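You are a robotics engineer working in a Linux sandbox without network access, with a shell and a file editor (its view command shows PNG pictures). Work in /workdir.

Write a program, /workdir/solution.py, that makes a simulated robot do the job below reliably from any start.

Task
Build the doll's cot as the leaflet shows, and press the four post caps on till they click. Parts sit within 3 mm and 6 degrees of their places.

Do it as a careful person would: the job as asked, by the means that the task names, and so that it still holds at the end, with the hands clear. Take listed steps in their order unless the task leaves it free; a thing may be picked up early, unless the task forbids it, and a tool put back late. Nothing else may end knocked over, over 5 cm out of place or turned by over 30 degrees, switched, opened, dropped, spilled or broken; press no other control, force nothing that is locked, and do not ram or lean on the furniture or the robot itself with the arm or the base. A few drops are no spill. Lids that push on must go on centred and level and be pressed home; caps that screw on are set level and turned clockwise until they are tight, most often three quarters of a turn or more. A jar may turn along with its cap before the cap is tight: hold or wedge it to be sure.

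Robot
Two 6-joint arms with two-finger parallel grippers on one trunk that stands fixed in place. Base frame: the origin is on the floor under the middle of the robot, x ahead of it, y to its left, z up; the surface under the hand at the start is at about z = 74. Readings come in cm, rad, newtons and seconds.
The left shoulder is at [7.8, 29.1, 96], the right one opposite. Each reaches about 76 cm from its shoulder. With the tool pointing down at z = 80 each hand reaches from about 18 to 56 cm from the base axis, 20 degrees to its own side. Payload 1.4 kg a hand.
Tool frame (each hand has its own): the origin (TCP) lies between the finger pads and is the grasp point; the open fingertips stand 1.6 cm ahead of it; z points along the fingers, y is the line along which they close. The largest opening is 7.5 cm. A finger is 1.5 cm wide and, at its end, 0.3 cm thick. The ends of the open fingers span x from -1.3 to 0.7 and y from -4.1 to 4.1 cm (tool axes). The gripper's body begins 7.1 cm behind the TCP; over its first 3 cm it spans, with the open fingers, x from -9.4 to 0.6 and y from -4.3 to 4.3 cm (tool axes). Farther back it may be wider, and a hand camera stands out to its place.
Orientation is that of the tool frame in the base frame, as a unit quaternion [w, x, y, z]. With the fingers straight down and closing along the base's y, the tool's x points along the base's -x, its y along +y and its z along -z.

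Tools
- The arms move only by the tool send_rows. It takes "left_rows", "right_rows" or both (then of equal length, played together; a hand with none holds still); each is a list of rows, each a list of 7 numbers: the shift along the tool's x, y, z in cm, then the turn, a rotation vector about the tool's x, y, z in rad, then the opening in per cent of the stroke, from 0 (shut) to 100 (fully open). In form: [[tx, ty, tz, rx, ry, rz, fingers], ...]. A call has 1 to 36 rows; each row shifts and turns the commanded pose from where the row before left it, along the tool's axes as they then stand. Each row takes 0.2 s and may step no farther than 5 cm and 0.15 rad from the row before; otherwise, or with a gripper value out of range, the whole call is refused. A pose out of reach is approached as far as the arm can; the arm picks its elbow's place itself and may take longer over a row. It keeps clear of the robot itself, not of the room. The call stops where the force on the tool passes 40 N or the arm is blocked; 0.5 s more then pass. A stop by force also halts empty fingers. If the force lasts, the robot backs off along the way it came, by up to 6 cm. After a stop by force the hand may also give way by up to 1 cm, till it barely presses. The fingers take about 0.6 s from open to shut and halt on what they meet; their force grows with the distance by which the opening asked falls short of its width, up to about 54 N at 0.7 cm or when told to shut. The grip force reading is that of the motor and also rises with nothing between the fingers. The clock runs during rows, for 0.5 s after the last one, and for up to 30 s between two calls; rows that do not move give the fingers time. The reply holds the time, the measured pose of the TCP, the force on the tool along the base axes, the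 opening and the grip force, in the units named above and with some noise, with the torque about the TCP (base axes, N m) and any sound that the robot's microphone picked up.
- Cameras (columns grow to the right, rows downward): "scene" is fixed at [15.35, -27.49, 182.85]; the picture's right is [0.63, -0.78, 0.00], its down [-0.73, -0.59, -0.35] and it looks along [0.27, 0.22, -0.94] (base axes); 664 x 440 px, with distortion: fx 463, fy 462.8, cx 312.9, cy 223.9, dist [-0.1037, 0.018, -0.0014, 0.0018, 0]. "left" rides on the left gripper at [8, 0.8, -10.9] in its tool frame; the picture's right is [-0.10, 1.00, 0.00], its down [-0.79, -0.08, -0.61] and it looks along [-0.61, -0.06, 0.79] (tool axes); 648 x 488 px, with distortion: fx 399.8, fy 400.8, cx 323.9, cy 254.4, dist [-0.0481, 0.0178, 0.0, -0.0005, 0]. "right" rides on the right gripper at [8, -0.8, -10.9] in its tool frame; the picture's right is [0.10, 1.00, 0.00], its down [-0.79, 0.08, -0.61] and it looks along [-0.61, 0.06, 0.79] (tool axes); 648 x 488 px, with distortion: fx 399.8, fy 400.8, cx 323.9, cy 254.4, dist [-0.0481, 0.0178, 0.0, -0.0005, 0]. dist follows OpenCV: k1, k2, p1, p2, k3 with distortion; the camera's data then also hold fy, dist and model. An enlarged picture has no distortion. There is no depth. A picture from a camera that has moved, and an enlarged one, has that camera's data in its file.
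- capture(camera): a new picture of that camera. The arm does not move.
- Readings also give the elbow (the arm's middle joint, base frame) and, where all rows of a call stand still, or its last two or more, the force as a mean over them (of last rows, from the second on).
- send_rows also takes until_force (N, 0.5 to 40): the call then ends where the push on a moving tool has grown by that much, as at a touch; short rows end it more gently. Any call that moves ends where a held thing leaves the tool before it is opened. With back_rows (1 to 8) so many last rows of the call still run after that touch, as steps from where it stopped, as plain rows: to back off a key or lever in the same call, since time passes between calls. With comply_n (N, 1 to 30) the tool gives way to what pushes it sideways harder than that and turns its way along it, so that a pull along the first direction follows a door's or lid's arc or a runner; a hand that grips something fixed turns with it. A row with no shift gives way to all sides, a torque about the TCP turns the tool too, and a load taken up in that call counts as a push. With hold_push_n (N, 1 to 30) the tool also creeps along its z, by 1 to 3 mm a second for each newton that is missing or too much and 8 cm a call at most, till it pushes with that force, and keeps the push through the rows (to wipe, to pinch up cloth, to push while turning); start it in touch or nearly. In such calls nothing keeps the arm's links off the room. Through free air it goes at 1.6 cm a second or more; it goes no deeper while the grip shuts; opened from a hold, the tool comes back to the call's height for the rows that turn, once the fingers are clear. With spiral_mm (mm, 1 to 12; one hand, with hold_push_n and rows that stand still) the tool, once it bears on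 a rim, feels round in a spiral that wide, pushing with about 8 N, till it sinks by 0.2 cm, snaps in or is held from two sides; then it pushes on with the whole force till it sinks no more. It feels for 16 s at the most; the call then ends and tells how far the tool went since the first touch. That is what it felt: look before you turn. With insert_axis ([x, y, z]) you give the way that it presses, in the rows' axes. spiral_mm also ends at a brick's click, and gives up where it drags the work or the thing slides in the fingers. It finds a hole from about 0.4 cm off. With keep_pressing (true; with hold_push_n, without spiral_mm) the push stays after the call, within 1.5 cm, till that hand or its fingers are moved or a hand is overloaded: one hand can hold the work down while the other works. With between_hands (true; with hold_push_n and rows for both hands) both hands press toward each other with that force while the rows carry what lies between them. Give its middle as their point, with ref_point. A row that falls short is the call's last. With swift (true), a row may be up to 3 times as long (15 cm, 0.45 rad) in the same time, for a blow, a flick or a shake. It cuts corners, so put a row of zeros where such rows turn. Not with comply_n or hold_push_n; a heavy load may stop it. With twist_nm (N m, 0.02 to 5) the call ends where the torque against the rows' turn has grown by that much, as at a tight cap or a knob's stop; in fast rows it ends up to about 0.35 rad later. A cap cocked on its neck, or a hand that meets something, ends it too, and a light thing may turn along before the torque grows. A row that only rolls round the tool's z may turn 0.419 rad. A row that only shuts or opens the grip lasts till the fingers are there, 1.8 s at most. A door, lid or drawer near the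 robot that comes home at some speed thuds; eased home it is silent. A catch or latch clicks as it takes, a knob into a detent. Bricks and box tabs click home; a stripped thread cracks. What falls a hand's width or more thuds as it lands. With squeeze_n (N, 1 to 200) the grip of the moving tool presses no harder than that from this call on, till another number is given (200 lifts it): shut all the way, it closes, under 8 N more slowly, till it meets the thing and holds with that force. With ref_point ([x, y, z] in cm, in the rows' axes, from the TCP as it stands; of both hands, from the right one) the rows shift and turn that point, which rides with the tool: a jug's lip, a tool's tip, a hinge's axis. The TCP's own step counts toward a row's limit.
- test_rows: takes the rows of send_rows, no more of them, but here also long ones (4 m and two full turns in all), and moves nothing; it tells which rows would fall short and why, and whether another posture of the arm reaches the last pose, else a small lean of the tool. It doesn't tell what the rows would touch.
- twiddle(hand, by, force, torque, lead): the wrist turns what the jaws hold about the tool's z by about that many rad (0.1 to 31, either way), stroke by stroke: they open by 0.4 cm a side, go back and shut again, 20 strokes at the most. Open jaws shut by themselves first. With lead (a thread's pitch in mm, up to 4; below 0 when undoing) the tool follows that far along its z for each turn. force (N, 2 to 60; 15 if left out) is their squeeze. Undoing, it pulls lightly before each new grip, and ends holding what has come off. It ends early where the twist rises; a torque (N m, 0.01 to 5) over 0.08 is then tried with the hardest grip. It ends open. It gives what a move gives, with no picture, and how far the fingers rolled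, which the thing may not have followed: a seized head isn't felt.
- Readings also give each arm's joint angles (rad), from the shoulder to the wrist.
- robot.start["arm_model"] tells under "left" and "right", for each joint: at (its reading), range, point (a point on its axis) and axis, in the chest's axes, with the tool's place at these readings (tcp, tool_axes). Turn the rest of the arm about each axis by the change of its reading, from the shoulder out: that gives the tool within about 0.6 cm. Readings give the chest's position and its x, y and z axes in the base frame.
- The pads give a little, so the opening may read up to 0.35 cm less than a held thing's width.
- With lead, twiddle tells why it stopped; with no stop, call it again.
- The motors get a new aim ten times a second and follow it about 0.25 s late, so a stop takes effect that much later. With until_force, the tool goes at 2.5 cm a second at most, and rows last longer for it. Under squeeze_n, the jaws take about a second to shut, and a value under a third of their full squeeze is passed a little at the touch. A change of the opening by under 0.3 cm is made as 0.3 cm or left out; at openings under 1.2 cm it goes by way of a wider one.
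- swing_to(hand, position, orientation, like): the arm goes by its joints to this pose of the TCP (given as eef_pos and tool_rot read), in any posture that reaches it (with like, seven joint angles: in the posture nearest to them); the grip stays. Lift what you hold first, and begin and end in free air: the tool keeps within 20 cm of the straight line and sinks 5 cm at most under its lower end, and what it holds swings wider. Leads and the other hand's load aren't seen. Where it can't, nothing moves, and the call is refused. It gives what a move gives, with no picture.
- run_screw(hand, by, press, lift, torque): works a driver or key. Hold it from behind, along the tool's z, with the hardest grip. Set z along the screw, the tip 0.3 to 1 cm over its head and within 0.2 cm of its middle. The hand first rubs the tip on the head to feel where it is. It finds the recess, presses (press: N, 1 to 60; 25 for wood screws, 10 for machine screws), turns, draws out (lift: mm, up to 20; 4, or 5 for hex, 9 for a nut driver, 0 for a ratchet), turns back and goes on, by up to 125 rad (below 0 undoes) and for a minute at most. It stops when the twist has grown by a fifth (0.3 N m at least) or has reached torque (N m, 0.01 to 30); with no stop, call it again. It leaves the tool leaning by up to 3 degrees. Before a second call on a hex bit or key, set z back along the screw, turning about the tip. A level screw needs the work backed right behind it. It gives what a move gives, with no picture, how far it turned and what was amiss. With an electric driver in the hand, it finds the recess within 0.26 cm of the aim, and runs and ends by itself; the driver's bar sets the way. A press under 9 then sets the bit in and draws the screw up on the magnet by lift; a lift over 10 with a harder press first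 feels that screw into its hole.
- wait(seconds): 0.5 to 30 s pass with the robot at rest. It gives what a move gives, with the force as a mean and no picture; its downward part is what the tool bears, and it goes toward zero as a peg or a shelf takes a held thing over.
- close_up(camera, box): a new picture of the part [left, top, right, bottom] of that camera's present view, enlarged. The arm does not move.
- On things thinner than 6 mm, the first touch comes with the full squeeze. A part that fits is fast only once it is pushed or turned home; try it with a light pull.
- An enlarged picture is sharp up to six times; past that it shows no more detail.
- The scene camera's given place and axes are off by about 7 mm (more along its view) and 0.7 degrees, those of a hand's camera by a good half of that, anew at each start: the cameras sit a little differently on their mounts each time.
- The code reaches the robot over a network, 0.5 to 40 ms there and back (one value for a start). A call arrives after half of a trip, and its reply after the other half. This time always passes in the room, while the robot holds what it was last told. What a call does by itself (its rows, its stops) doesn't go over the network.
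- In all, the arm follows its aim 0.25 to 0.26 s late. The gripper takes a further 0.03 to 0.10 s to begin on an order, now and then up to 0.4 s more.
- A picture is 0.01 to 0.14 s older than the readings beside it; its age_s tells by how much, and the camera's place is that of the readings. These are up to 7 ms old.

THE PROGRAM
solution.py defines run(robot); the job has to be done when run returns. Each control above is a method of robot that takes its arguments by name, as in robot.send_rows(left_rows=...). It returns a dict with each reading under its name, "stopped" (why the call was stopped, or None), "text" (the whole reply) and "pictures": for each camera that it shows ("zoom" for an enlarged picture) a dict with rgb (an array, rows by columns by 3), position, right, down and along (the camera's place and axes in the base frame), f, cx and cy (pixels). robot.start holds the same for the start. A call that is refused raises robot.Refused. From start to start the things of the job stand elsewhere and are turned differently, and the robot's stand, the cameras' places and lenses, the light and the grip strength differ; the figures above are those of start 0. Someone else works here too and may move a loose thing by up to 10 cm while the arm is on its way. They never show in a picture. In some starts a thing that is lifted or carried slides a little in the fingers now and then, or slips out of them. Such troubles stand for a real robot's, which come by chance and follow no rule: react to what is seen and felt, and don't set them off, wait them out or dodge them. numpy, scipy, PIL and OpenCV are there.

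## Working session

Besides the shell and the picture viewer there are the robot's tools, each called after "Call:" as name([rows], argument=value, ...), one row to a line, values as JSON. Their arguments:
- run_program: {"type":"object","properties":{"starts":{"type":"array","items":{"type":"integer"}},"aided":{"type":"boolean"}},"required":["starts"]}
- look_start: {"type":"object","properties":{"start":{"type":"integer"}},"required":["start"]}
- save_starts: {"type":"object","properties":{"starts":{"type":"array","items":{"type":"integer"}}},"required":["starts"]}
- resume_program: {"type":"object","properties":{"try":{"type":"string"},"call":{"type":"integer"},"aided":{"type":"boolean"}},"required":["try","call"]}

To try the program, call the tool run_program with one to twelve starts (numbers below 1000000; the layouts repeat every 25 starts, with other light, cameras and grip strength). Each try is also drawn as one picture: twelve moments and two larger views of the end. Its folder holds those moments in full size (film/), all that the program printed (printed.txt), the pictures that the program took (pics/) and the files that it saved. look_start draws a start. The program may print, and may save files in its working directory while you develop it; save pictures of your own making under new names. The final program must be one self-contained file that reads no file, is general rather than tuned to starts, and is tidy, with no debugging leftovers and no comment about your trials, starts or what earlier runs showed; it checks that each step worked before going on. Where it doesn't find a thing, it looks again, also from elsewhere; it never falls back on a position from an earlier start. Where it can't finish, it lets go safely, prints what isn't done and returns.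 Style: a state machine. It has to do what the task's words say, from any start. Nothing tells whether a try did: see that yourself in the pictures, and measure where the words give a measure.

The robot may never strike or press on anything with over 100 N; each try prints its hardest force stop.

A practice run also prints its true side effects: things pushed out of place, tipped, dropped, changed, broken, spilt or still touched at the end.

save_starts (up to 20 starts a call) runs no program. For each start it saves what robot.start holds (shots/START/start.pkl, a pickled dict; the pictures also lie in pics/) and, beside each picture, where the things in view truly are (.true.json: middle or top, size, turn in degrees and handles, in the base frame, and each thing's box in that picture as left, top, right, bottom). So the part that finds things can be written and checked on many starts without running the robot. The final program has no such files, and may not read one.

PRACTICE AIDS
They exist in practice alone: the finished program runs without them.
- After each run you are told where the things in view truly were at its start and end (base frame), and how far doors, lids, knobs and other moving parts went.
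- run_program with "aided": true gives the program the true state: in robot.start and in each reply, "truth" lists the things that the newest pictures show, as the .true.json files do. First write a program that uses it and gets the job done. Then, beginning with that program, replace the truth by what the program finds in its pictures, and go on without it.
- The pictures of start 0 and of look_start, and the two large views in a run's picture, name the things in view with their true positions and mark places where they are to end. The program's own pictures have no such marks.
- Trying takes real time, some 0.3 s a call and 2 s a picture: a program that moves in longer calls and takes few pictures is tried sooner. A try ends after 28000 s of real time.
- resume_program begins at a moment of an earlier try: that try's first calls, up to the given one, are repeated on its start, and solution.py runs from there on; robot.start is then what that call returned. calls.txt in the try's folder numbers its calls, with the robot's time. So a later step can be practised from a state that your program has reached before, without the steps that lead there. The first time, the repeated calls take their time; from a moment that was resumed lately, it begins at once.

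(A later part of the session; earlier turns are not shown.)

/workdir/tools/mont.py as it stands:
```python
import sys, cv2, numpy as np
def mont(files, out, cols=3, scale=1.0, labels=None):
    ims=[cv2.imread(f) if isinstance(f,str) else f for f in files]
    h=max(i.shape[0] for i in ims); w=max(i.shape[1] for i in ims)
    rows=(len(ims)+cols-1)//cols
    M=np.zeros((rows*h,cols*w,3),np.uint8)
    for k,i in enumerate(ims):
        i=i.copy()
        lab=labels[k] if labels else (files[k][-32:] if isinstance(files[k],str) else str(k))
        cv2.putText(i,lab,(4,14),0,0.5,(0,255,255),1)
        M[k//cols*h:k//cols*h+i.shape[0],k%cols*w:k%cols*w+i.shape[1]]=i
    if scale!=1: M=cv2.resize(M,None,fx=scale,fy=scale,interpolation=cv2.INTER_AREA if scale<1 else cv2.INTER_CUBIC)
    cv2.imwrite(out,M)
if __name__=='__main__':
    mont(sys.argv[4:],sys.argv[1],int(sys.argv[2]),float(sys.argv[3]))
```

```bash
cd /workdir; cat > solution.py <<'E'
import numpy as np, time
def show(tag, r, h="left"):
    print(tag, "t", r["t"], r[h+"_eef_pos"], r[h+"_tool_rot"], "F", r[h+"_ft_force"], "op", r[h+"_opening"], r[h+"_finger_force"], "q", r[h+"_joint angles"], r["stopped"], list(r["pictures"]))
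def run(robot):
    print([m for m in dir(robot) if not m.startswith("_")])
    print(robot.start.keys())
    print(robot.start["truth"])
    r = robot.close_up(camera="scene", box=[150, 0, 400, 210])
    r = robot.close_up(camera="scene", box=[320, 0, 540, 160])
    r = robot.capture(camera="left")
    print(r.keys()); print(r["text"])
    z=[0,0,0,0,0,0,100]
    r = robot.send_rows(left_rows=[z]); show("zero", r); print(r["text"]); print({k:v for k,v in r.items() if k not in ("pictures","truth","text")})
    r = robot.send_rows(left_rows=[z]); show("zero", r)
    for ax in range(3):
      for sg in (1,-1):
        for i in range(6):
            row=list(z); row[ax]=0.1*sg
            r = robot.send_rows(left_rows=[row]); show(f"ax{ax} {0.1*sg}", r)
    r = robot.send_rows(left_rows=[[0,0,-2,0,0,0,100]]*3); show("up6", r)
    r = robot.wait(seconds=2); show("wait", r)
    r = robot.send_rows(left_rows=[z]); show("zero", r)
    r = robot.send_rows(left_rows=[[0,0,2,0,0,0,100]]*3); show("down6", r)
    r = robot.send_rows(left_rows=[[0,0,0,0,0,0,0]]*3); show("shut", r)
    r = robot.capture(camera="left")
    r = robot.close_up(camera="scene", box=[150, 0, 400, 210])
    r = robot.send_rows(left_rows=[[0,0,0,0,0,0.3,0]]*5); show("roll", r)
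    r = robot.close_up(camera="scene", box=[120, 0, 420, 210])
    r = robot.send_rows(left_rows=[[0,0,0,0,0,0,50]]*3); show("half", r)
    r = robot.close_up(camera="scene", box=[120, 0, 420, 210])
    r = robot.capture(camera="left")
    r = robot.send_rows(left_rows=[[0,0,0,0,0,0,100]]*3); show("open", r)
    r = robot.close_up(camera="scene", box=[120, 0, 420, 210])
    r = robot.test_rows(left_rows=[[0,30,0,0,0,0,100],[0,30,0,0,0,0,100]]); print(r)
E
```

```text
(no output)
```

Call:
run_program(starts=[8], aided=true)

```text
start 8: the program ran to its end; ended at 39 s after 56 calls; force stops 0; side effects: none; picture: runs/006_start8/film.png
truly, at the start (base frame, cm): cot frame middle [42.8, -10.8, 82.0], turned 82.0 degrees; bed slat middle [29.3, -12.5, 74.5], turned 176.0 degrees; bed slat middle [43.7, -43.4, 74.5], turned 116.0 degrees; bed slat middle [42.9, -33.8, 74.5], turned 115.0 degrees; headboard middle [46.1, 21.1, 80.2], turned -103.0 degrees; footboard middle [44.3, 13.7, 78.7], turned -103.0 degrees; cot spindle middle [28.4, 22.7, 80.6], turned -174.0 degrees; cot spindle middle [28.8, 18.2, 80.6], turned -174.0 degrees; cot spindle middle [29.3, 13.8, 80.6], turned -174.0 degrees; cot spindle middle [29.8, 9.3, 80.6], turned -174.0 degrees; cot spindle middle [33.3, 23.2, 80.6], turned -174.0 degrees; cot spindle middle [33.8, 18.8, 80.6], turned -174.0 degrees; cot spindle middle [34.3, 14.3, 80.6], turned -174.0 degrees; cot spindle middle [34.7, 9.8, 80.6], turned -174.0 degrees; top rail middle [21.9, -47.6, 74.7], turned 68.0 degrees; top rail middle [46.4, -60.0, 74.7], turned 13.0 degrees
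truly, at the end (base frame, cm): cot frame middle [42.8, -10.8, 82.0], turned 82.0 degrees; bed slat middle [29.3, -12.5, 74.5], turned 176.0 degrees; bed slat middle [43.7, -43.4, 74.5], turned 116.0 degrees; bed slat middle [42.9, -33.8, 74.5], turned 115.0 degrees; headboard middle [46.1, 21.1, 80.2], turned -103.0 degrees; footboard middle [44.3, 13.7, 78.7], turned -103.0 degrees; cot spindle middle [28.4, 22.7, 80.6], turned -174.0 degrees; cot spindle middle [28.8, 18.2, 80.6], turned -174.0 degrees; cot spindle middle [29.3, 13.8, 80.6], turned -174.0 degrees; cot spindle middle [29.8, 9.3, 80.6], turned -174.0 degrees; cot spindle middle [33.3, 23.2, 80.6], turned -174.0 degrees; cot spindle middle [33.8, 18.8, 80.6], turned -174.0 degrees; cot spindle middle [34.3, 14.3, 80.6], turned -174.0 degrees; cot spindle middle [34.7, 9.8, 80.6], turned -174.0 degrees; top rail middle [21.9, -47.6, 74.7], turned 68.0 degrees; top rail middle [46.4, -60.0, 74.7], turned 13.0 degrees
nd would fall short: row 1, 2 (row 1: joint 4 at its end (1 is at the shoulder); short by 13.2 cm and 0.0 rad; no clear posture reaches the last pose from here)', 'left hand would fall short': 'row 1, 2 (row 1: joint 4 at its end (1 is at the shoulder); short by 13.2 cm and 0.0 rad; no clear posture reaches the last pose from here)', 'truth': [{'name': 'cot frame', 'centre': [42.8, -10.8, 82.0], 'size': [26.0, 15.0, 16.0], 'yaw': 82.0, 'tilt': 0, 'foot_top_z': [74.0, 90.0]}, {'name': 'bed slat', 'centre': [29.3, -12.5, 74.5], 'size': [3.6, 10.4, 1.0], 'yaw': 176.0, 'tilt': 0, 'foot_top_z': [74.0, 75.0]}, {'name': 'bed slat', 'centre': [43.7, -43.4, 74.5], 'size': [3.6, 10.4, 1.0], 'yaw': 116.0, 'tilt': 0, 'foot_top_z': [74.0, 75.0]}, {'name': 'bed slat', 'centre': [42.9, -33.8, 74.5], 'size':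 [3.6, 10.4, 1.0], 'yaw': 115.0, 'tilt': 0, 'foot_top_z': [74.0, 75.0]}, {'name': 'headboard', 'centre': [46.1, 21.1, 80.2], 'size': [0.6, 11.5, 10.8], 'yaw': -103.0, 'tilt': 0, 'foot_top_z': [74.8, 85.6]}, {'name': 'footboard', 'centre': [44.3, 13.7, 78.7], 'size': [0.6, 11.5, 7.8], 'yaw': -103.0, 'tilt': 0, 'foot_top_z': [74.8, 82.6]}, {'name': 'cot spindle', 'centre': [28.4, 22.7, 80.6], 'size': [1.2, 1.2, 10.7], 'yaw': -174.0, 'tilt': 0, 'foot_top_z': [75.3, 86.0]}, {'name': 'cot spindle', 'centre': [28.8, 18.2, 80.6], 'size': [1.2, 1.2, 10.7], 'yaw': -174.0, 'tilt': 0, 'foot_top_z': [75.3, 86.0]}, {'name': 'cot spindle', 'centre': [29.3, 13.8, 80.6], 'size': [1.2, 1.2, 10.7], 'yaw': -174.0, 'tilt': 0, 'foot_top_z': [75.3, 86.0]}, {'name': 'cot spindle', 'centre': [29.8, 9.3, 80.6], 'size': [1.2, 1.2, 10.7], 'yaw': -174.0, 'tilt': 0, 'foot_top_z': [75.3, 86.0]}, {'name': 'cot spindle', 'centre': [33.3, 23.2, 80.6], 'size': [1.2, 1.2, 10.7], 'yaw': -174.0, 'tilt': 0, 'foot_top_z': [75.3, 86.0]}, {'name': 'cot spindle', 'centre': [33.8, 18.8, 80.6], 'size': [1.2, 1.2, 10.7], 'yaw': -174.0, 'tilt': 0, 'foot_top_z': [75.3, 86.0]}, {'name': 'cot spindle', 'centre': [34.3, 14.3, 80.6], 'size': [1.2, 1.2, 10.7], 'yaw': -174.0, 'tilt': 0, 'foot_top_z': [75.3, 86.0]}, {'name': 'cot spindle', 'centre': [34.7, 9.8, 80.6], 'size': [1.2, 1.2, 10.7], 'yaw': -174.0, 'tilt': 0, 'foot_top_z': [75.3, 86.0]}, {'name': 'top rail', 'centre': [21.9, -47.6, 74.7], 'size': [26.0, 2.2, 1.4], 'yaw': 68.0, 'tilt': 0, 'foot_top_z': [74.0, 75.4]}, {'name': 'top rail', 'centre': [46.4, -60.0, 74.7], 'size': [26.0, 2.2, 1.4], 'yaw': 13.0, 'tilt': 0, 'foot_top_z': [74.0, 75.4]}], 'pictures': {}}
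```

```bash
cd /workdir; python3 - <<'E'
import json,pickle,numpy as np
for s in [0,25,50,3,28,8,33,18,43]:
    d=pickle.load(open(f'shots/{s}/start.pkl','rb'))
    th=json.load(open(f'shots/{s}/pics/000_scene.true.json'))['things']
    p=d['pictures']
    print(s,p['scene']['position'],p['scene']['f'],p['scene']['rgb'].shape,p['left']['f'],p['left']['cx'],p['left']['cy'],p['left']['rgb'].shape,p['left']['dist'],th[0]['centre'],th[0]['yaw'],d['left_eef_pos'],d['right_eef_pos'])
E
```

```text
0 [ 15.35 -27.49 182.85] 463.0 (440, 664, 3) 399.8 323.9 254.4 (488, 648, 3) [-0.0481  0.0178  0.     -0.0005  0.    ] [44.6, -11.2, 82.0] -93.0 [29.9, 14.61, 100.01] [26.36, -7.63, 99.89]
25 [  6.61 -39.85 215.11] 564.5 (440, 664, 3) 399.8 323.9 254.4 (488, 648, 3) [-0.0481  0.0178  0.     -0.0005  0.    ] [44.6, -11.2, 82.0] -93.0 [28.8, 16.85, 100.0] [27.5, -44.31, 99.51]
50 [  9.07 -60.23 169.22] 408.3 (440, 664, 3) 399.8 323.9 254.4 (488, 648, 3) [-0.0481  0.0178  0.     -0.0005  0.    ] [44.6, -11.2, 82.0] -93.0 [30.28, 14.47, 102.9] [27.39, -44.26, 99.52]
3 [ 28.33 -24.93 184.26] 455.9 (440, 664, 3) 399.8 323.9 254.4 (488, 648, 3) [-0.0481  0.0178  0.     -0.0005  0.    ] [60.9, -23.1, 82.0] 104.0 [27.0, 4.87, 100.1] [30.14, -25.43, 99.99]
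28 [ 19.11 -25.27 195.03] 515.0 (440, 664, 3) 399.8 323.9 254.4 (488, 648, 3) [-0.0481  0.0178  0.     -0.0005  0.    ] [60.9, -23.1, 82.0] 104.0 [29.69, 40.65, 99.89] [33.65, -29.25, 100.01]
8 [ 15.5   71.37 109.82] 564.5 (440, 664, 3) 399.8 323.9 254.4 (488, 648, 3) [-0.0481  0.0178  0.     -0.0005  0.    ] [42.8, -10.8, 82.0] 82.0 [32.17, 22.86, 99.99] [26.38, -7.43, 99.99]
33 [ 14.46  71.42 108.27] 564.5 (440, 664, 3) 399.8 323.9 254.4 (488, 648, 3) [-0.0481  0.0178  0.     -0.0005  0.    ] [42.8, -10.8, 82.0] 81.0 [32.51, 22.14, 100.02] [26.33, -7.65, 99.96]
18 [ 27.    48.35 177.38] 564.5 (440, 664, 3) 399.8 323.9 254.4 (488, 648, 3) [-0.0481  0.0178  0.     -0.0005  0.    ] [59.3, -16.0, 82.0] 8.0 [28.03, 43.91, 99.66] [24.32, -48.45, 99.95]
43 [ 29.32  54.81 172.64] 564.5 (440, 664, 3) 399.8 323.9 254.4 (488, 648, 3) [-0.0481  0.0178  0.     -0.0005  0.    ] [59.3, -16.0, 82.0] 8.0 [27.99, 43.88, 99.67] [24.55, -48.45, 99.9]
```

```bash
cd /workdir; R=runs/006_start8; cut -c1-420 $R/printed.txt | grep -v "^\[{'name" | sed 's/np.float64//g' | cut -c1-230 | head -120; ls $R/pics/*.png
```

```text
['Refused', 'start']
dict_keys(['stopped', 'text', 't', 'left_eef_pos', 'left_tool_rot', 'left_ft_force', 'left_moment', 'left_opening', 'left_finger_force', 'left_joint angles', 'left_elbow', 'right_eef_pos', 'right_tool_rot', 'right_ft_force', 'righ
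dict_keys(['stopped', 'text', 'taken', 'truth', 'pictures'])
taken
zero t 0.8 [32.18, 22.87, 99.99] [0.0, 0.001, 1.0, 0.0] F [0.7, 0.3, -0.1] op 7.5 0.1 q [0.23, 0.161, 0.0, 1.573, 1.408, 1.571, 0.227] None []
t: 0.8
left_eef_pos: [32.18, 22.87, 99.99]
left_tool_rot: [0.0, 0.001, 1.0, 0.0]
left_ft_force: [0.7, 0.3, -0.1]
left_mean force: [0.32, -0.08, 0.24]
left_moment: [0.02, -0.03, -0.01]
left_opening: 7.5
left_finger_force: 0.1
left_joint angles: [0.23, 0.161, 0.0, 1.573, 1.408, 1.571, 0.227]
left_elbow: [12.1, 28.59, 122.1]
right_eef_pos: [26.39, -7.43, 99.99]
right_tool_rot: [0.004, -0.003, 1.0, -0.002]
right_ft_force: [0.5, -0.6, 0.7]
right_mean force: [0.21, -0.08, -0.21]
right_moment: [0.0, 0.01, 0.0]
right_opening: 7.5
right_finger_force: 0.1
right_joint angles: [0.744, 0.243, 0.0, 1.473, 1.422, 1.58, 0.738]
right_elbow: [12.09, -24.4, 121.6]
left joints allow a turn about the tool's z of: [2.443, -1.92]
chest position: [0.0, -0.01, 96.0]
chest axes: [[1.0, 0.0, 0.0], [0.0, 1.0, 0.0], [0.0, 0.0, 1.0]]
{'stopped': None, 't': 0.8, 'left_eef_pos': [32.18, 22.87, 99.99], 'left_tool_rot': [0.0, 0.001, 1.0, 0.0], 'left_ft_force': [0.7, 0.3, -0.1], 'left_mean force': [0.32, -0.08, 0.24], 'left_moment': [0.02, -0.03, -0.01], 'left_open
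zero t 1.5 [32.18, 22.87, 99.99] [0.0, 0.001, 1.0, 0.0] F [0.4, 0.5, -0.5] op 7.5 0.0 q [0.23, 0.161, 0.0, 1.573, 1.408, 1.571, 0.227] None []
ax0 0.1 t 2.2 [32.17, 22.85, 99.99] [0.0, 0.002, 1.0, 0.0] F [1.5, -0.4, -0.1] op 7.5 0.0 q [0.23, 0.161, 0.0, 1.573, 1.408, 1.571, 0.227] None []
ax0 0.1 t 3.0 [32.12, 22.87, 99.95] [-0.001, 0.001, 1.0, 0.0] F [2.6, -0.4, 1.4] op 7.5 0.1 q [0.23, 0.161, 0.0, 1.574, 1.407, 1.571, 0.227] None []
ax0 0.1 t 3.7 [32.1, 22.88, 99.95] [-0.001, 0.001, 1.0, 0.0] F [2.4, -0.5, 0.7] op 7.5 0.0 q [0.23, 0.161, 0.0, 1.574, 1.408, 1.571, 0.227] None []
ax0 0.1 t 4.4 [32.01, 22.86, 99.92] [-0.002, 0.002, 1.0, 0.0] F [2.6, -0.1, 1.0] op 7.5 0.1 q [0.23, 0.159, 0.0, 1.58, 1.408, 1.571, 0.227] None []
ax0 0.1 t 5.1 [31.88, 22.9, 99.9] [-0.003, 0.002, 1.0, 0.001] F [2.7, -0.8, 0.9] op 7.5 0.0 q [0.23, 0.154, 0.0, 1.585, 1.407, 1.571, 0.229] None []
ax0 0.1 t 5.8 [31.68, 22.93, 99.86] [-0.003, 0.002, 1.0, 0.001] F [3.5, 0.2, 1.3] op 7.5 0.0 q [0.23, 0.148, 0.0, 1.592, 1.407, 1.571, 0.229] None []
ax0 -0.1 t 6.6 [31.69, 22.92, 99.86] [-0.003, 0.002, 1.0, 0.001] F [0.4, -0.3, -0.2] op 7.5 0.1 q [0.232, 0.15, 0.0, 1.592, 1.407, 1.571, 0.229] None []
ax0 -0.1 t 7.3 [31.7, 22.97, 99.85] [-0.003, 0.001, 1.0, 0.001] F [-2.6, 1.1, -1.3] op 7.5 0.0 q [0.23, 0.15, 0.0, 1.592, 1.408, 1.571, 0.227] None []
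ax0 -0.1 t 8.0 [31.69, 22.94, 99.86] [-0.003, 0.002, 1.0, 0.001] F [0.0, -0.2, -0.6] op 7.5 0.1 q [0.23, 0.15, 0.0, 1.592, 1.407, 1.571, 0.227] None []
ax0 -0.1 t 8.7 [31.7, 22.93, 99.86] [-0.003, 0.002, 1.0, 0.001] F [-1.3, 1.0, -1.5] op 7.5 0.1 q [0.23, 0.15, 0.0, 1.592, 1.408, 1.571, 0.229] None []
ax0 -0.1 t 9.4 [31.77, 22.94, 99.9] [-0.002, 0.002, 1.0, 0.001] F [-3.1, 1.5, -2.0] op 7.5 0.1 q [0.23, 0.15, 0.0, 1.588, 1.408, 1.571, 0.227] None []
ax0 -0.1 t 10.2 [31.91, 22.89, 99.98] [-0.001, 0.002, 1.0, 0.0] F [-3.7, 1.5, -2.2] op 7.5 0.2 q [0.23, 0.152, 0.0, 1.583, 1.408, 1.571, 0.227] None []
ax1 0.1 t 10.9 [31.99, 22.99, 100.01] [0.0, 0.0, 1.0, 0.0] F [-0.4, -0.1, 0.3] op 7.5 0.1 q [0.227, 0.154, 0.0, 1.581, 1.408, 1.571, 0.227] None []
ax1 0.1 t 11.6 [31.99, 22.99, 100.01] [0.0, 0.0, 1.0, 0.0] F [-1.9, 0.0, -0.9] op 7.5 0.1 q [0.227, 0.154, 0.0, 1.581, 1.408, 1.571, 0.227] None []
ax1 0.1 t 12.3 [32.0, 23.04, 100.01] [0.0, 0.0, 1.0, 0.0] F [-1.5, -0.4, -1.6] op 7.5 0.1 q [0.225, 0.154, 0.0, 1.581, 1.408, 1.571, 0.225] None []
ax1 0.1 t 13.1 [32.0, 23.09, 99.99] [0.0, 0.0, 1.0, 0.0] F [-1.1, -1.0, -0.5] op 7.5 0.0 q [0.223, 0.154, 0.0, 1.581, 1.408, 1.571, 0.223] None []
ax1 0.1 t 13.8 [32.05, 23.24, 100.0] [0.0, -0.001, 1.0, 0.0] F [-0.6, -0.7, -0.5] op 7.5 0.1 q [0.218, 0.154, 0.0, 1.581, 1.407, 1.571, 0.22] None []
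ax1 0.1 t 14.5 [32.05, 23.29, 99.99] [0.0, 0.0, 1.0, 0.0] F [-1.5, -0.7, 0.3] op 7.5 0.2 q [0.216, 0.154, 0.0, 1.581, 1.408, 1.571, 0.216] None []
ax1 -0.1 t 15.2 [32.06, 23.3, 100.0] [0.0, 0.0, 1.0, 0.0] F [-0.5, 0.1, 0.4] op 7.5 0.0 q [0.216, 0.154, 0.0, 1.581, 1.408, 1.571, 0.216] None []
ax1 -0.1 t 15.9 [32.05, 23.25, 100.0] [0.0, 0.001, 1.0, 0.0] F [-1.2, -0.4, -1.0] op 7.5 0.1 q [0.218, 0.154, 0.0, 1.58, 1.408, 1.571, 0.216] None []
ax1 -0.1 t 16.7 [32.02, 23.19, 100.0] [0.0, 0.002, 1.0, 0.0] F [-1.0, 0.2, -1.0] op 7.5 0.0 q [0.22, 0.154, 0.0, 1.58, 1.408, 1.571, 0.218] None []
ax1 -0.1 t 17.4 [32.02, 23.17, 100.0] [0.0, 0.002, 1.0, 0.0] F [-1.8, 1.0, -1.0] op 7.5 0.2 q [0.222, 0.154, 0.0, 1.58, 1.408, 1.571, 0.218] None []
ax1 -0.1 t 18.1 [32.05, 23.14, 100.02] [0.0, 0.003, 1.0, 0.0] F [-0.9, -0.2, -0.5] op 7.5 0.1 q [0.222, 0.154, 0.0, 1.58, 1.408, 1.571, 0.218] None []
ax1 -0.1 t 18.8 [32.0, 23.02, 100.0] [0.0, 0.003, 1.0, 0.0] F [-1.4, 0.8, -1.6] op 7.5 0.1 q [0.227, 0.154, 0.0, 1.58, 1.408, 1.571, 0.22] None []
ax2 0.1 t 19.5 [32.01, 23.02, 100.0] [0.0, 0.003, 1.0, 0.0] F [-1.9, 0.3, -0.1] op 7.5 0.1 q [0.227, 0.154, 0.0, 1.58, 1.407, 1.571, 0.22] None []
ax2 0.1 t 20.3 [32.07, 23.02, 99.98] [0.001, 0.003, 1.0, 0.0] F [0.0, 1.2, 0.3] op 7.5 0.0 q [0.227, 0.154, 0.0, 1.58, 1.405, 1.571, 0.22] None []
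ax2 0.1 t 21.0 [32.16, 22.95, 99.95] [0.004, 0.003, 1.0, -0.001] F [0.9, 0.6, 1.1] op 7.5 0.0 q [0.227, 0.154, 0.0, 1.58, 1.401, 1.571, 0.222] None []
ax2 0.1 t 21.7 [32.21, 22.96, 99.89] [0.004, 0.003, 1.0, -0.001] F [0.0, 0.4, 1.4] op 7.5 0.0 q [0.227, 0.154, 0.0, 1.581, 1.396, 1.571, 0.222] None []
ax2 0.1 t 22.4 [32.2, 22.91, 99.83] [0.004, 0.003, 1.0, -0.001] F [0.5, 1.4, 1.3] op 7.5 0.1 q [0.229, 0.154, 0.0, 1.585, 1.395, 1.571, 0.222] None []
ax2 0.1 t 23.1 [32.23, 22.94, 99.75] [0.004, 0.003, 1.0, -0.001] F [1.4, 0.5, 1.6] op 7.5 0.1 q [0.229, 0.154, 0.0, 1.588, 1.391, 1.571, 0.222] None []
ax2 -0.1 t 23.9 [32.23, 22.94, 99.75] [0.004, 0.003, 1.0, -0.001] F [0.5, 0.6, 0.9] op 7.5 0.1 q [0.229, 0.154, 0.0, 1.588, 1.391, 1.571, 0.222] None []
ax2 -0.1 t 24.6 [32.21, 22.93, 99.75] [0.004, 0.003, 1.0, -0.001] F [0.2, 0.9, 0.6] op 7.5 0.1 q [0.229, 0.154, 0.0, 1.588, 1.393, 1.571, 0.222] None []
ax2 -0.1 t 25.3 [32.21, 22.94, 99.75] [0.004, 0.003, 1.0, -0.001] F [-1.4, 1.4, -0.6] op 7.5 0.1 q [0.229, 0.155, 0.0, 1.588, 1.393, 1.571, 0.222] None []
ax2 -0.1 t 26.0 [32.14, 22.96, 99.78] [0.003, 0.003, 1.0, -0.001] F [-1.6, 0.3, -0.6] op 7.5 0.1 q [0.229, 0.154, 0.0, 1.588, 1.395, 1.571, 0.222] None []
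ax2 -0.1 t 26.8 [32.1, 22.97, 99.81] [0.002, 0.003, 1.0, 0.0] F [-2.3, 1.4, -1.2] op 7.5 0.1 q [0.229, 0.155, 0.0, 1.587, 1.398, 1.571, 0.222] None []
ax2 -0.1 t 27.6 [32.13, 22.94, 99.96] [0.003, 0.003, 1.0, -0.001] F [-0.5, 1.3, -0.7] op 7.5 0.1 q [0.229, 0.155, 0.0, 1.58, 1.401, 1.571, 0.222] None []
up6 t 28.5 [31.99, 22.96, 103.07] [0.001, 0.003, 1.0, 0.0] F [-4.6, 0.6, -4.3] op 7.5 0.0 q [0.229, 0.169, 0.0, 1.438, 1.531, 1.571, 0.222] None []
wait t 31.0 [32.01, 22.95, 103.09] [0.002, 0.003, 1.0, -0.001] F [-3.5, 1.0, -2.4] op 7.5 0.1 q [0.229, 0.169, 0.0, 1.438, 1.531, 1.571, 0.222] None []
zero t 31.7 [32.02, 22.95, 103.09] [0.002, 0.003, 1.0, -0.001] F [-3.3, 0.7, -1.5] op 7.5 0.1 q [0.229, 0.169, 0.0, 1.438, 1.531, 1.571, 0.222] None []
down6 t 32.8 [32.28, 22.89, 97.04] [-0.003, 0.002, 1.0, 0.001] F [3.4, -0.6, 1.7] op 7.5 0.0 q [0.229, 0.168, 0.0, 1.682, 1.297, 1.571, 0.223] None []
shut t 34.4 [32.19, 22.95, 96.94] [0.0, 0.003, 1.0, 0.0] F [2.8, -0.8, 1.8] op 0.0 39.6 q [0.229, 0.161, 0.0, 1.693, 1.288, 1.571, 0.222] None []
roll t 35.9 [32.38, 22.87, 97.04] [-0.001, 0.68, 0.733, 0.0] F [1.1, -0.8, 0.3] op 0.0 40.0 q [0.407, 0.073, 0.0, 1.787, 1.283, 1.571, -1.089] None []
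half t 37.3 [32.36, 22.82, 97.04] [-0.001, 0.681, 0.732, 0.0] F [1.0, 0.2, 0.2] op 3.79 0.1 q [0.408, 0.073, 0.0, 1.787, 1.283, 1.573, -1.087] None []
open t 38.6 [32.31, 22.86, 97.05] [0.001, 0.681, 0.732, -0.001] F [2.7, -0.9, 1.2] op 7.5 0.0 q [0.408, 0.07, 0.0, 1.791, 1.281, 1.569, -1.091] None []
{'stopped': None, 'text': 'left hand would fall short: row 1, 2 (row 1: joint 4 at its end (1 is at the shoulder); short by 13.2 cm and 0.0 rad; no clear posture reaches the last pose from here)', 'left hand would fall short': 'ro
runs/006_start8/pics/000_left.png
runs/006_start8/pics/000_right.png
runs/006_start8/pics/000_scene.png
runs/006_start8/pics/001_zoom.png
runs/006_start8/pics/002_zoom.png
runs/006_start8/pics/003_left.png
runs/006_start8/pics/053_left.png
runs/006_start8/pics/054_zoom.png
runs/006_start8/pics/056_zoom.png
runs/006_start8/pics/059_zoom.png
runs/006_start8/pics/060_left.png
runs/006_start8/pics/062_zoom.png
```

```bash
cd /workdir; R=runs/006_start8/pics; python3 tools/mont.py view/a.png 3 1 $R/001_zoom.png $R/002_zoom.png $R/054_zoom.png $R/056_zoom.png $R/059_zoom.png $R/062_zoom.png $R/003_left.png $R/053_left.png $R/060_left.png
```

```text
(no output)
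```

View /workdir/view/a.png

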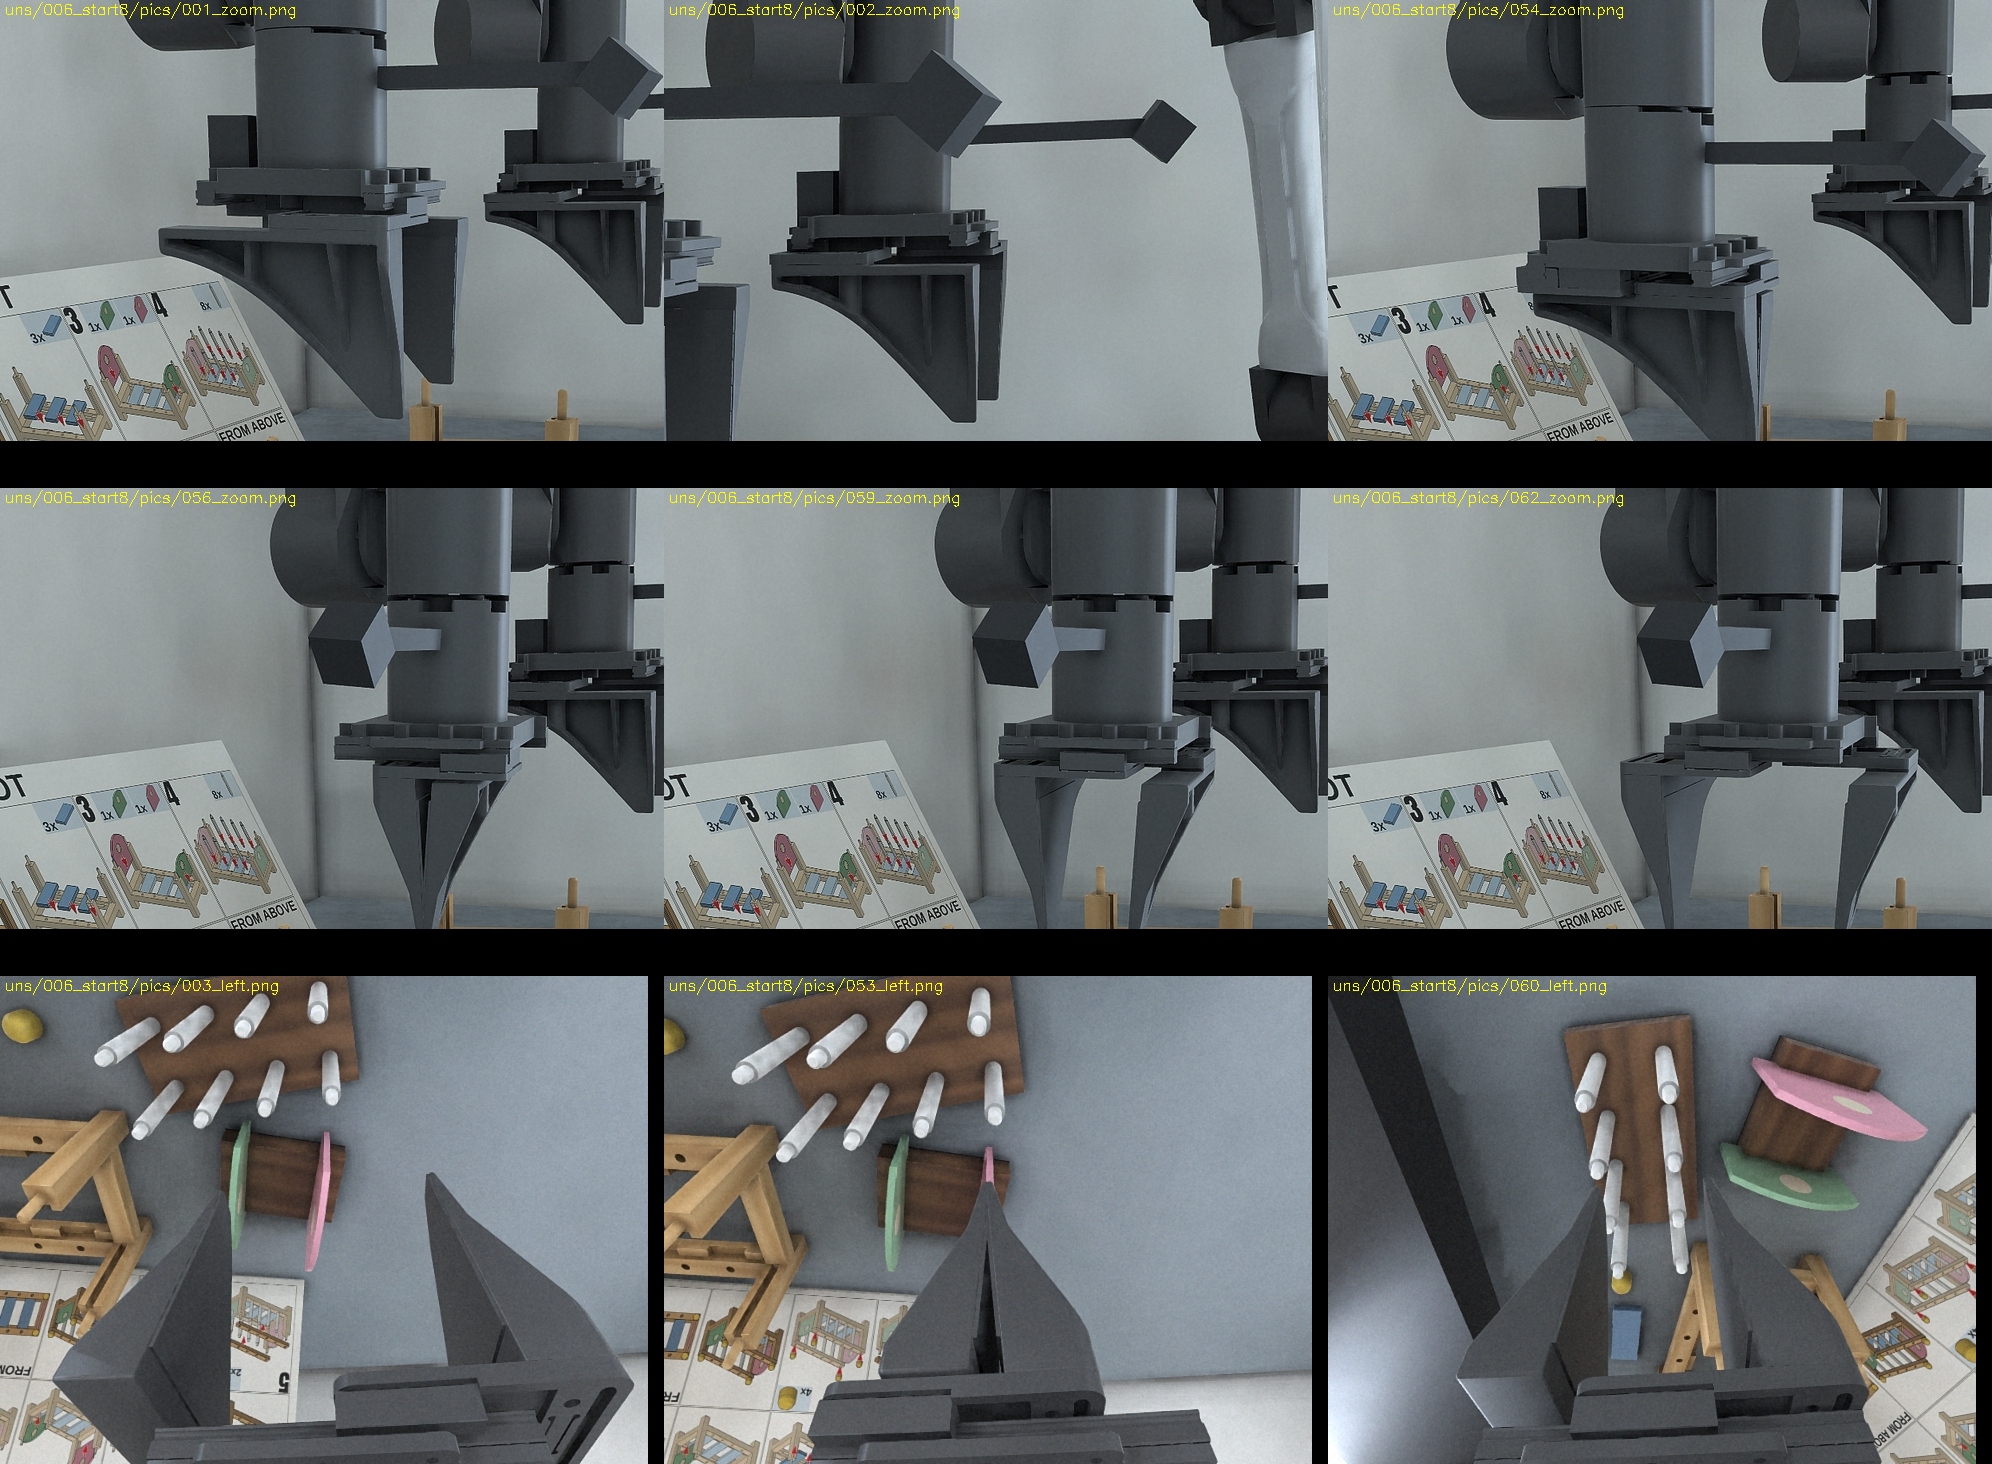

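```bash
cd /workdir; mkdir -p src; python3 - <<'E'
import pickle,numpy as np
np.set_printoptions(precision=3,suppress=True,linewidth=160)
from scipy.spatial.transform import Rotation as Rot
def zero(m):
    # bring model to zero readings
    P=np.array(m['point'],float);A=np.array(m['axis'],float);at=np.array(m['at'])
    tcp=np.array(m['tcp']);ax=np.array(m['tool_axes'])
    tgt=np.array([0,0,0,np.pi/2,np.pi/2,np.pi/2,0])
    for j in range(7):
        if j==2: continue
        R=Rot.from_rotvec(A[j]/np.linalg.norm(A[j])*(tgt[j]-at[j])).as_matrix()
        p=P[j].copy()
        for k in range(j+1,7):
            P[k]=p+R@(P[k]-p);A[k]=R@A[k]
        tcp=p+R@(tcp-p);ax=ax@R.T
    return P,A,tcp,ax
for s in [0,1,8]:
    d=pickle.load(open(f'shots/{s}/start.pkl','rb'))
    for h in ['left','right']:
        P,A,tcp,ax=zero(d['arm_model'][h])
        if s==0: print(np.c_[P,A])
        print(s,h,P[3:].ravel(),tcp,ax.ravel())
E
```

```text
[[ 6.    30.    -4.09   0.     0.    -1.   ]
 [ 8.    29.993  0.     0.     1.     0.   ]
 [ 8.    29.993  0.     0.     0.     0.   ]
 [ 7.999 30.002 26.402  0.     1.     0.   ]
 [32.5   30.    32.398  0.     1.     0.   ]
 [36.451 30.    25.003  1.     0.    -0.   ]
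 [32.498 29.998 21.466  0.    -0.     1.   ]]
0 left [ 7.999 30.002 26.402 32.5   30.    32.398 36.451 30.    25.003 32.498 29.998 21.466] [28.099 29.998  8.366] [-1. -0.  0.  0.  1.  0. -0.  0. -1.]
[[  6.    -30.     -4.09    0.      0.      1.   ]
 [  8.003 -29.998   0.      0.      1.      0.   ]
 [  8.003 -29.998   0.      0.      0.      0.   ]
 [  8.004 -30.002  26.4     0.      1.      0.   ]
 [ 32.498 -30.001  32.402   0.      1.      0.   ]
 [ 36.448 -29.998  24.999  -1.      0.      0.   ]
 [ 32.5   -29.996  21.471  -0.     -0.     -1.   ]]
0 right [  8.004 -30.002  26.4    32.498 -30.001  32.402  36.448 -29.998  24.999  32.5   -29.996  21.471] [ 28.105 -30.003   8.369] [-1.  0.  0.  0.  1. -0. -0. -0. -1.]
1 left [ 7.999 30.002 26.398 32.504 29.995 32.4   36.448 30.003 25.004 32.499 29.999 21.469] [28.097 29.995  8.375] [-1.  0. -0.  0.  1. -0.  0. -0. -1.]
1 right [  7.997 -29.999  26.404  32.5   -30.002  32.397  36.45  -30.003  24.999  32.497 -30.006  21.477] [ 28.104 -30.      8.374] [-1.  0. -0.  0.  1. -0.  0. -0. -1.]
8 left [ 7.999 30.002 26.401 32.507 30.002 32.396 36.455 30.004 25.003 32.499 30.002 21.466] [28.1   30.001  8.369] [-1. -0.  0. -0.  1. -0. -0. -0. -1.]
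8 right [  7.999 -30.003  26.398  32.496 -30.001  32.402  36.449 -29.996  25.005  32.501 -30.006  21.472] [ 28.1   -30.003   8.368] [-1.  0. -0.  0.  1. -0.  0. -0. -1.]
```

```bash
cd /workdir; cat > src/a_geom.py <<'E'
import itertools
import math

import cv2
import numpy as np
from scipy import ndimage, optimize
from scipy.spatial.transform import Rotation

# ---------------------------------------------------------------- poses


def pose(rot=None, at=(0, 0, 0)):
    """A 4 x 4 pose from a rotation matrix and a place."""
    T = np.eye(4)
    if rot is not None:
        T[:3, :3] = rot
    T[:3, 3] = at
    return T


def shift(x=0.0, y=0.0, z=0.0):
    return pose(None, (x, y, z))


def turn(x=0.0, y=0.0, z=0.0):
    return pose(cv2.Rodrigues(np.array([x, y, z], float))[0])


def flat(x, y, z, yaw):
    """An upright pose."""
    return shift(x, y, z) @ turn(z=yaw)


def inv(T):
    return pose(T[:3, :3].T, -T[:3, :3].T @ T[:3, 3])


def apply(T, points):
    return np.asarray(points, float) @ T[:3, :3].T + T[:3, 3]


def rotvec(T):
    return Rotation.from_matrix(T[:3, :3]).as_rotvec()


def to_vec(T):
    return np.r_[T[:3, 3], rotvec(T)]


def from_vec(v):
    return shift(*v[:3]) @ turn(*v[3:6])


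def yaw_of(T):
    return math.atan2(T[1, 0], T[0, 0])


def wrap(angle, period=2 * math.pi):
    return (angle + period / 2) % period - period / 2


def unit(v):
    v = np.asarray(v, float)
    return v / np.maximum(np.linalg.norm(v, axis=-1, keepdims=True), 1e-12)


def norm(v):
    return float(np.linalg.norm(v))


def between(A, B, share):
    """The pose that lies a share of the way from A to B."""
    T = A @ turn(*(share * rotvec(inv(A) @ B)))
    T[:3, 3] = A[:3, 3] + share * (B[:3, 3] - A[:3, 3])
    return T


DOWN = pose(np.diag([-1.0, 1.0, -1.0]))


def tool_pose(at, heading, pitch=0.0):
    """The tool with level jaws: its camera faces the heading, its fingers lean that way by pitch."""
    return flat(*at, heading) @ turn(y=-pitch) @ DOWN


# ---------------------------------------------------------------- the arms' build

SIDE = {"left": -1.0, "right": 1.0}
UPPER_ARM, FOREARM, FOREARM_KINK = 26.4, math.hypot(24.5, 6.0), math.atan2(6.0, 24.5)
WRIST_DROP = 7.4
WRIST_IN_TOOL = np.array([-4.4, 0.0, -16.63])
JOINT_LOW = np.array([-2.583, -1.536, 0.035, -1.536, 0.035, -2.059])
JOINT_HIGH = np.array([3.019, 2.059, 3.054, 1.536, 3.107, 2.059])


def shoulder(hand):
    return np.array([6.0, -30.0 * SIDE[hand], 96.0])


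def chain(hand, q):
    """The six joints' points and axes, and the tool's pose."""
    s = SIDE[hand]
    T = flat(*shoulder(hand), s * q[0])
    points, axes = [T[:3, 3]], [s * T[:3, 2]]
    for step, angle in (((2, 0, 0), q[1]), ((0, 0, UPPER_ARM), q[2] - math.pi / 2),
                        ((24.5, 0, 6), q[3] - math.pi / 2)):
        T = T @ shift(*step) @ turn(y=angle)
        points.append(T[:3, 3])
        axes.append(T[:3, 1])
    T = T @ shift(z=-WRIST_DROP) @ turn(x=-s * (q[4] - math.pi / 2))
    points += [T[:3, 3]] * 2
    axes += [-s * T[:3, 0], -s * T[:3, 2]]
    return np.array(points), np.array(axes), T @ turn(z=-s * q[5]) @ DOWN @ shift(*-WRIST_IN_TOOL)


def forward(hand, q):
    return chain(hand, q)[2]


def inverse(hand, T):
    """Joint angles for a pose or a stack of poses, and the room left to the arm's limits (about cm)."""
    s = SIDE[hand]
    R = T[..., :3, :3]
    w = T[..., :3, 3] + R @ WRIST_IN_TOOL - shoulder(hand)
    az = np.arctan2(w[..., 1], w[..., 0])
    c, n = np.cos(az)[..., None], np.sin(az)[..., None]
    M = R * [-1, 1, -1]
    m0, m1 = c * M[..., 0, :] + n * M[..., 1, :], c * M[..., 1, :] - n * M[..., 0, :]
    lean = np.arctan2(m0[..., 2], M[..., 2, 2])
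    sway = -np.arcsin(np.clip(m1[..., 2], -1, 1))
    roll = np.arctan2(m1[..., 0], m1[..., 1])
    dx = np.hypot(w[..., 0], w[..., 1]) - 2 + WRIST_DROP * np.sin(lean)
    dz = w[..., 2] + WRIST_DROP * np.cos(lean)
    span = np.hypot(dx, dz)
    bend = np.arccos(np.clip((span ** 2 - UPPER_ARM ** 2 - FOREARM ** 2) / (2 * UPPER_ARM * FOREARM), -1, 1))
    q1 = np.arctan2(dx, dz) - np.arctan2(FOREARM * np.sin(bend), UPPER_ARM + FOREARM * np.cos(bend))
    q2 = bend + FOREARM_KINK
    q = np.stack([s * az, q1, q2, lean + math.pi - q1 - q2, math.pi / 2 - s * sway, -s * roll], -1)
    room = 15 * np.minimum(q - JOINT_LOW, JOINT_HIGH - q).min(-1)
    return q, np.minimum(room, UPPER_ARM + FOREARM - span)
E
cat > tools/expbase.py <<'E'
import pickle
class A:
    def __init__(s, robot):
        s.robot=robot; s.r=robot.start; s.op={"left":100,"right":100}; s.log=[]
    def T(s,h):
        w,x,y,z=s.r[h+"_tool_rot"]; return pose(Rotation.from_quat([x,y,z,w]).as_matrix(), s.r[h+"_eef_pos"])
    def q(s,h): return np.array(s.r[h+"_joint angles"])[[0,1,3,4,5,6]]
    def rows(s,h,path,**k):
        cur=s.T(h); rows=[]
        for T in path:
            d=to_vec(inv(cur)@T); n=max(1,int(math.ceil(max(norm(d[:3])/3.0,norm(d[3:])/0.12))))
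            a=cur
            for i in range(n):
                b=between(cur,T,(i+1)/n); rows.append([float(v) for v in to_vec(inv(a)@b)]+[s.op[h]]); a=b
            cur=T
        for i in range(0,len(rows),36):
            s.r=s.robot.send_rows(**{h+"_rows":rows[i:i+36]},**k)
            if s.r["stopped"]: print("stopped",s.r["stopped"]); break
        return s.r
    def jmove(s,h,T):
        q1,room=inverse(h,T); q0=s.q(h)
        if room<0: print("out of reach",room)
        n=max(1,int(np.abs(q1-q0).max()/0.1)+1)
        s.rows(h,[forward(h,q0+(q1-q0)*(i+1)/n) for i in range(n)])
    def grip(s,h,op,**k):
        s.op[h]=op; s.r=s.robot.send_rows(**{h+"_rows":[[0,0,0,0,0,0,op]]},**k); return s.r
    def snap(s,c,box=None,tag=""):
        r=s.robot.capture(camera=c) if box is None else s.robot.close_up(camera=c,box=[int(b) for b in box])
        p=r["pictures"][c if box is None else "zoom"]
        s.log.append(dict(cam=c,box=box,tag=tag,pic=p,truth=r.get("truth"),r={k:v for k,v in s.r.items() if k not in("pictures","truth","text")}))
        return p
    def save(s): pickle.dump(s.log,open("log.pkl","wb"))
E
cat > /tmp/exp.py <<'E'
def run(robot):
    a=A(robot)
    F=[t for t in robot.start["truth"] if t["name"]=="cot frame"][0]
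    c=np.array(F["centre"]); print(F)
    a.jmove("left",tool_pose((20,45,100),0.5,0.2))
    h="right"; az=math.atan2(c[1]+30,c[0]-6)
    u=np.array([math.cos(az),math.sin(az),0]); v=np.array([-u[1],u[0],0])
    k=0
    for (du,dv,z,hd,p) in [(6,0,104,0,-0.3),(2,0,97,0,0),(0,0,96,0.9,0),(0,0,96,-0.9,0),(-6,0,104,0,0.3),(-4,8,97,1.5,0),(-4,-8,97,-1.5,0),(-12,-8,95,0.3,0.3),(-12,8,95,-0.3,0.3),(5,5,96,0,0.4),(-15,0,100,0,0.0),(-2,0,110,0,0.5)]:
        P=c+du*u+dv*v;P[2]=z
        T=tool_pose(P,az+hd,p)
        if inverse(h,T)[1]<0.3: print("skip",du,dv,z); continue
        a.jmove(h,T); print(np.round(to_vec(inv(T)@a.T(h)),3),a.r["right_ft_force"])
        a.snap(h)
        if abs(c[0]-44.6)<0.2 and k<5: a.snap(h,[0,0,324,244]);a.snap(h,[324,0,648,244]);a.snap(h,[162,100,486,344])
        k+=1
    a.save()
E
cat src/a_geom.py tools/expbase.py /tmp/exp.py > solution.py; python3 - <<'E'
import sys; sys.path.insert(0,'/workdir')
from solution import *
import pickle
for s in [0,1,5]:
  d=pickle.load(open(f'/workdir/shots/{s}/start.pkl','rb'))
  for h in SIDE:
    q=np.array(d['arm_model'][h]['at'])[[0,1,3,4,5,6]]
    T=forward(h,q); print(np.round(T[:3,3],2),d['arm_model'][h]['tcp'],np.round(inverse(h,T)[0]-q,5),inverse(h,T)[1], np.abs(T[:3,:3].T-d['arm_model'][h]['tool_axes']).max())
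E
```

```text
[ 29.9   14.6  100.04] [29.9, 14.6, 4.04] [ 0. -0.  0. -0.  0.  0.] 2.0593500000000056 0.00012949656115677013
[26.36 -7.63 99.89] [26.36, -7.63, 3.89] [-0. -0.  0. -0.  0.  0.] 1.8106500000000048 0.00013023964135038001
[ 29.06  16.42 100.06] [29.06, 16.42, 4.06] [-0.  0.  0. -0.  0. -0.] 2.1537000000000073 0.00011604260407701954
[ 28.59 -43.1   99.72] [28.59, -43.1, 3.72] [-0. -0.  0.  0.  0. -0.] 2.302799999999995 0.00013316056335661072
[ 27.88  44.08 102.15] [27.89, 44.08, 6.15] [ 0. -0.  0.  0.  0.  0.] 0.8341499999999991 0.00014868008196720458
[ 24.51 -48.34  99.79] [24.51, -48.34, 3.79] [ 0. -0.  0.  0.  0.  0.] 2.2977000000000016 8.320268446339102e-05
```

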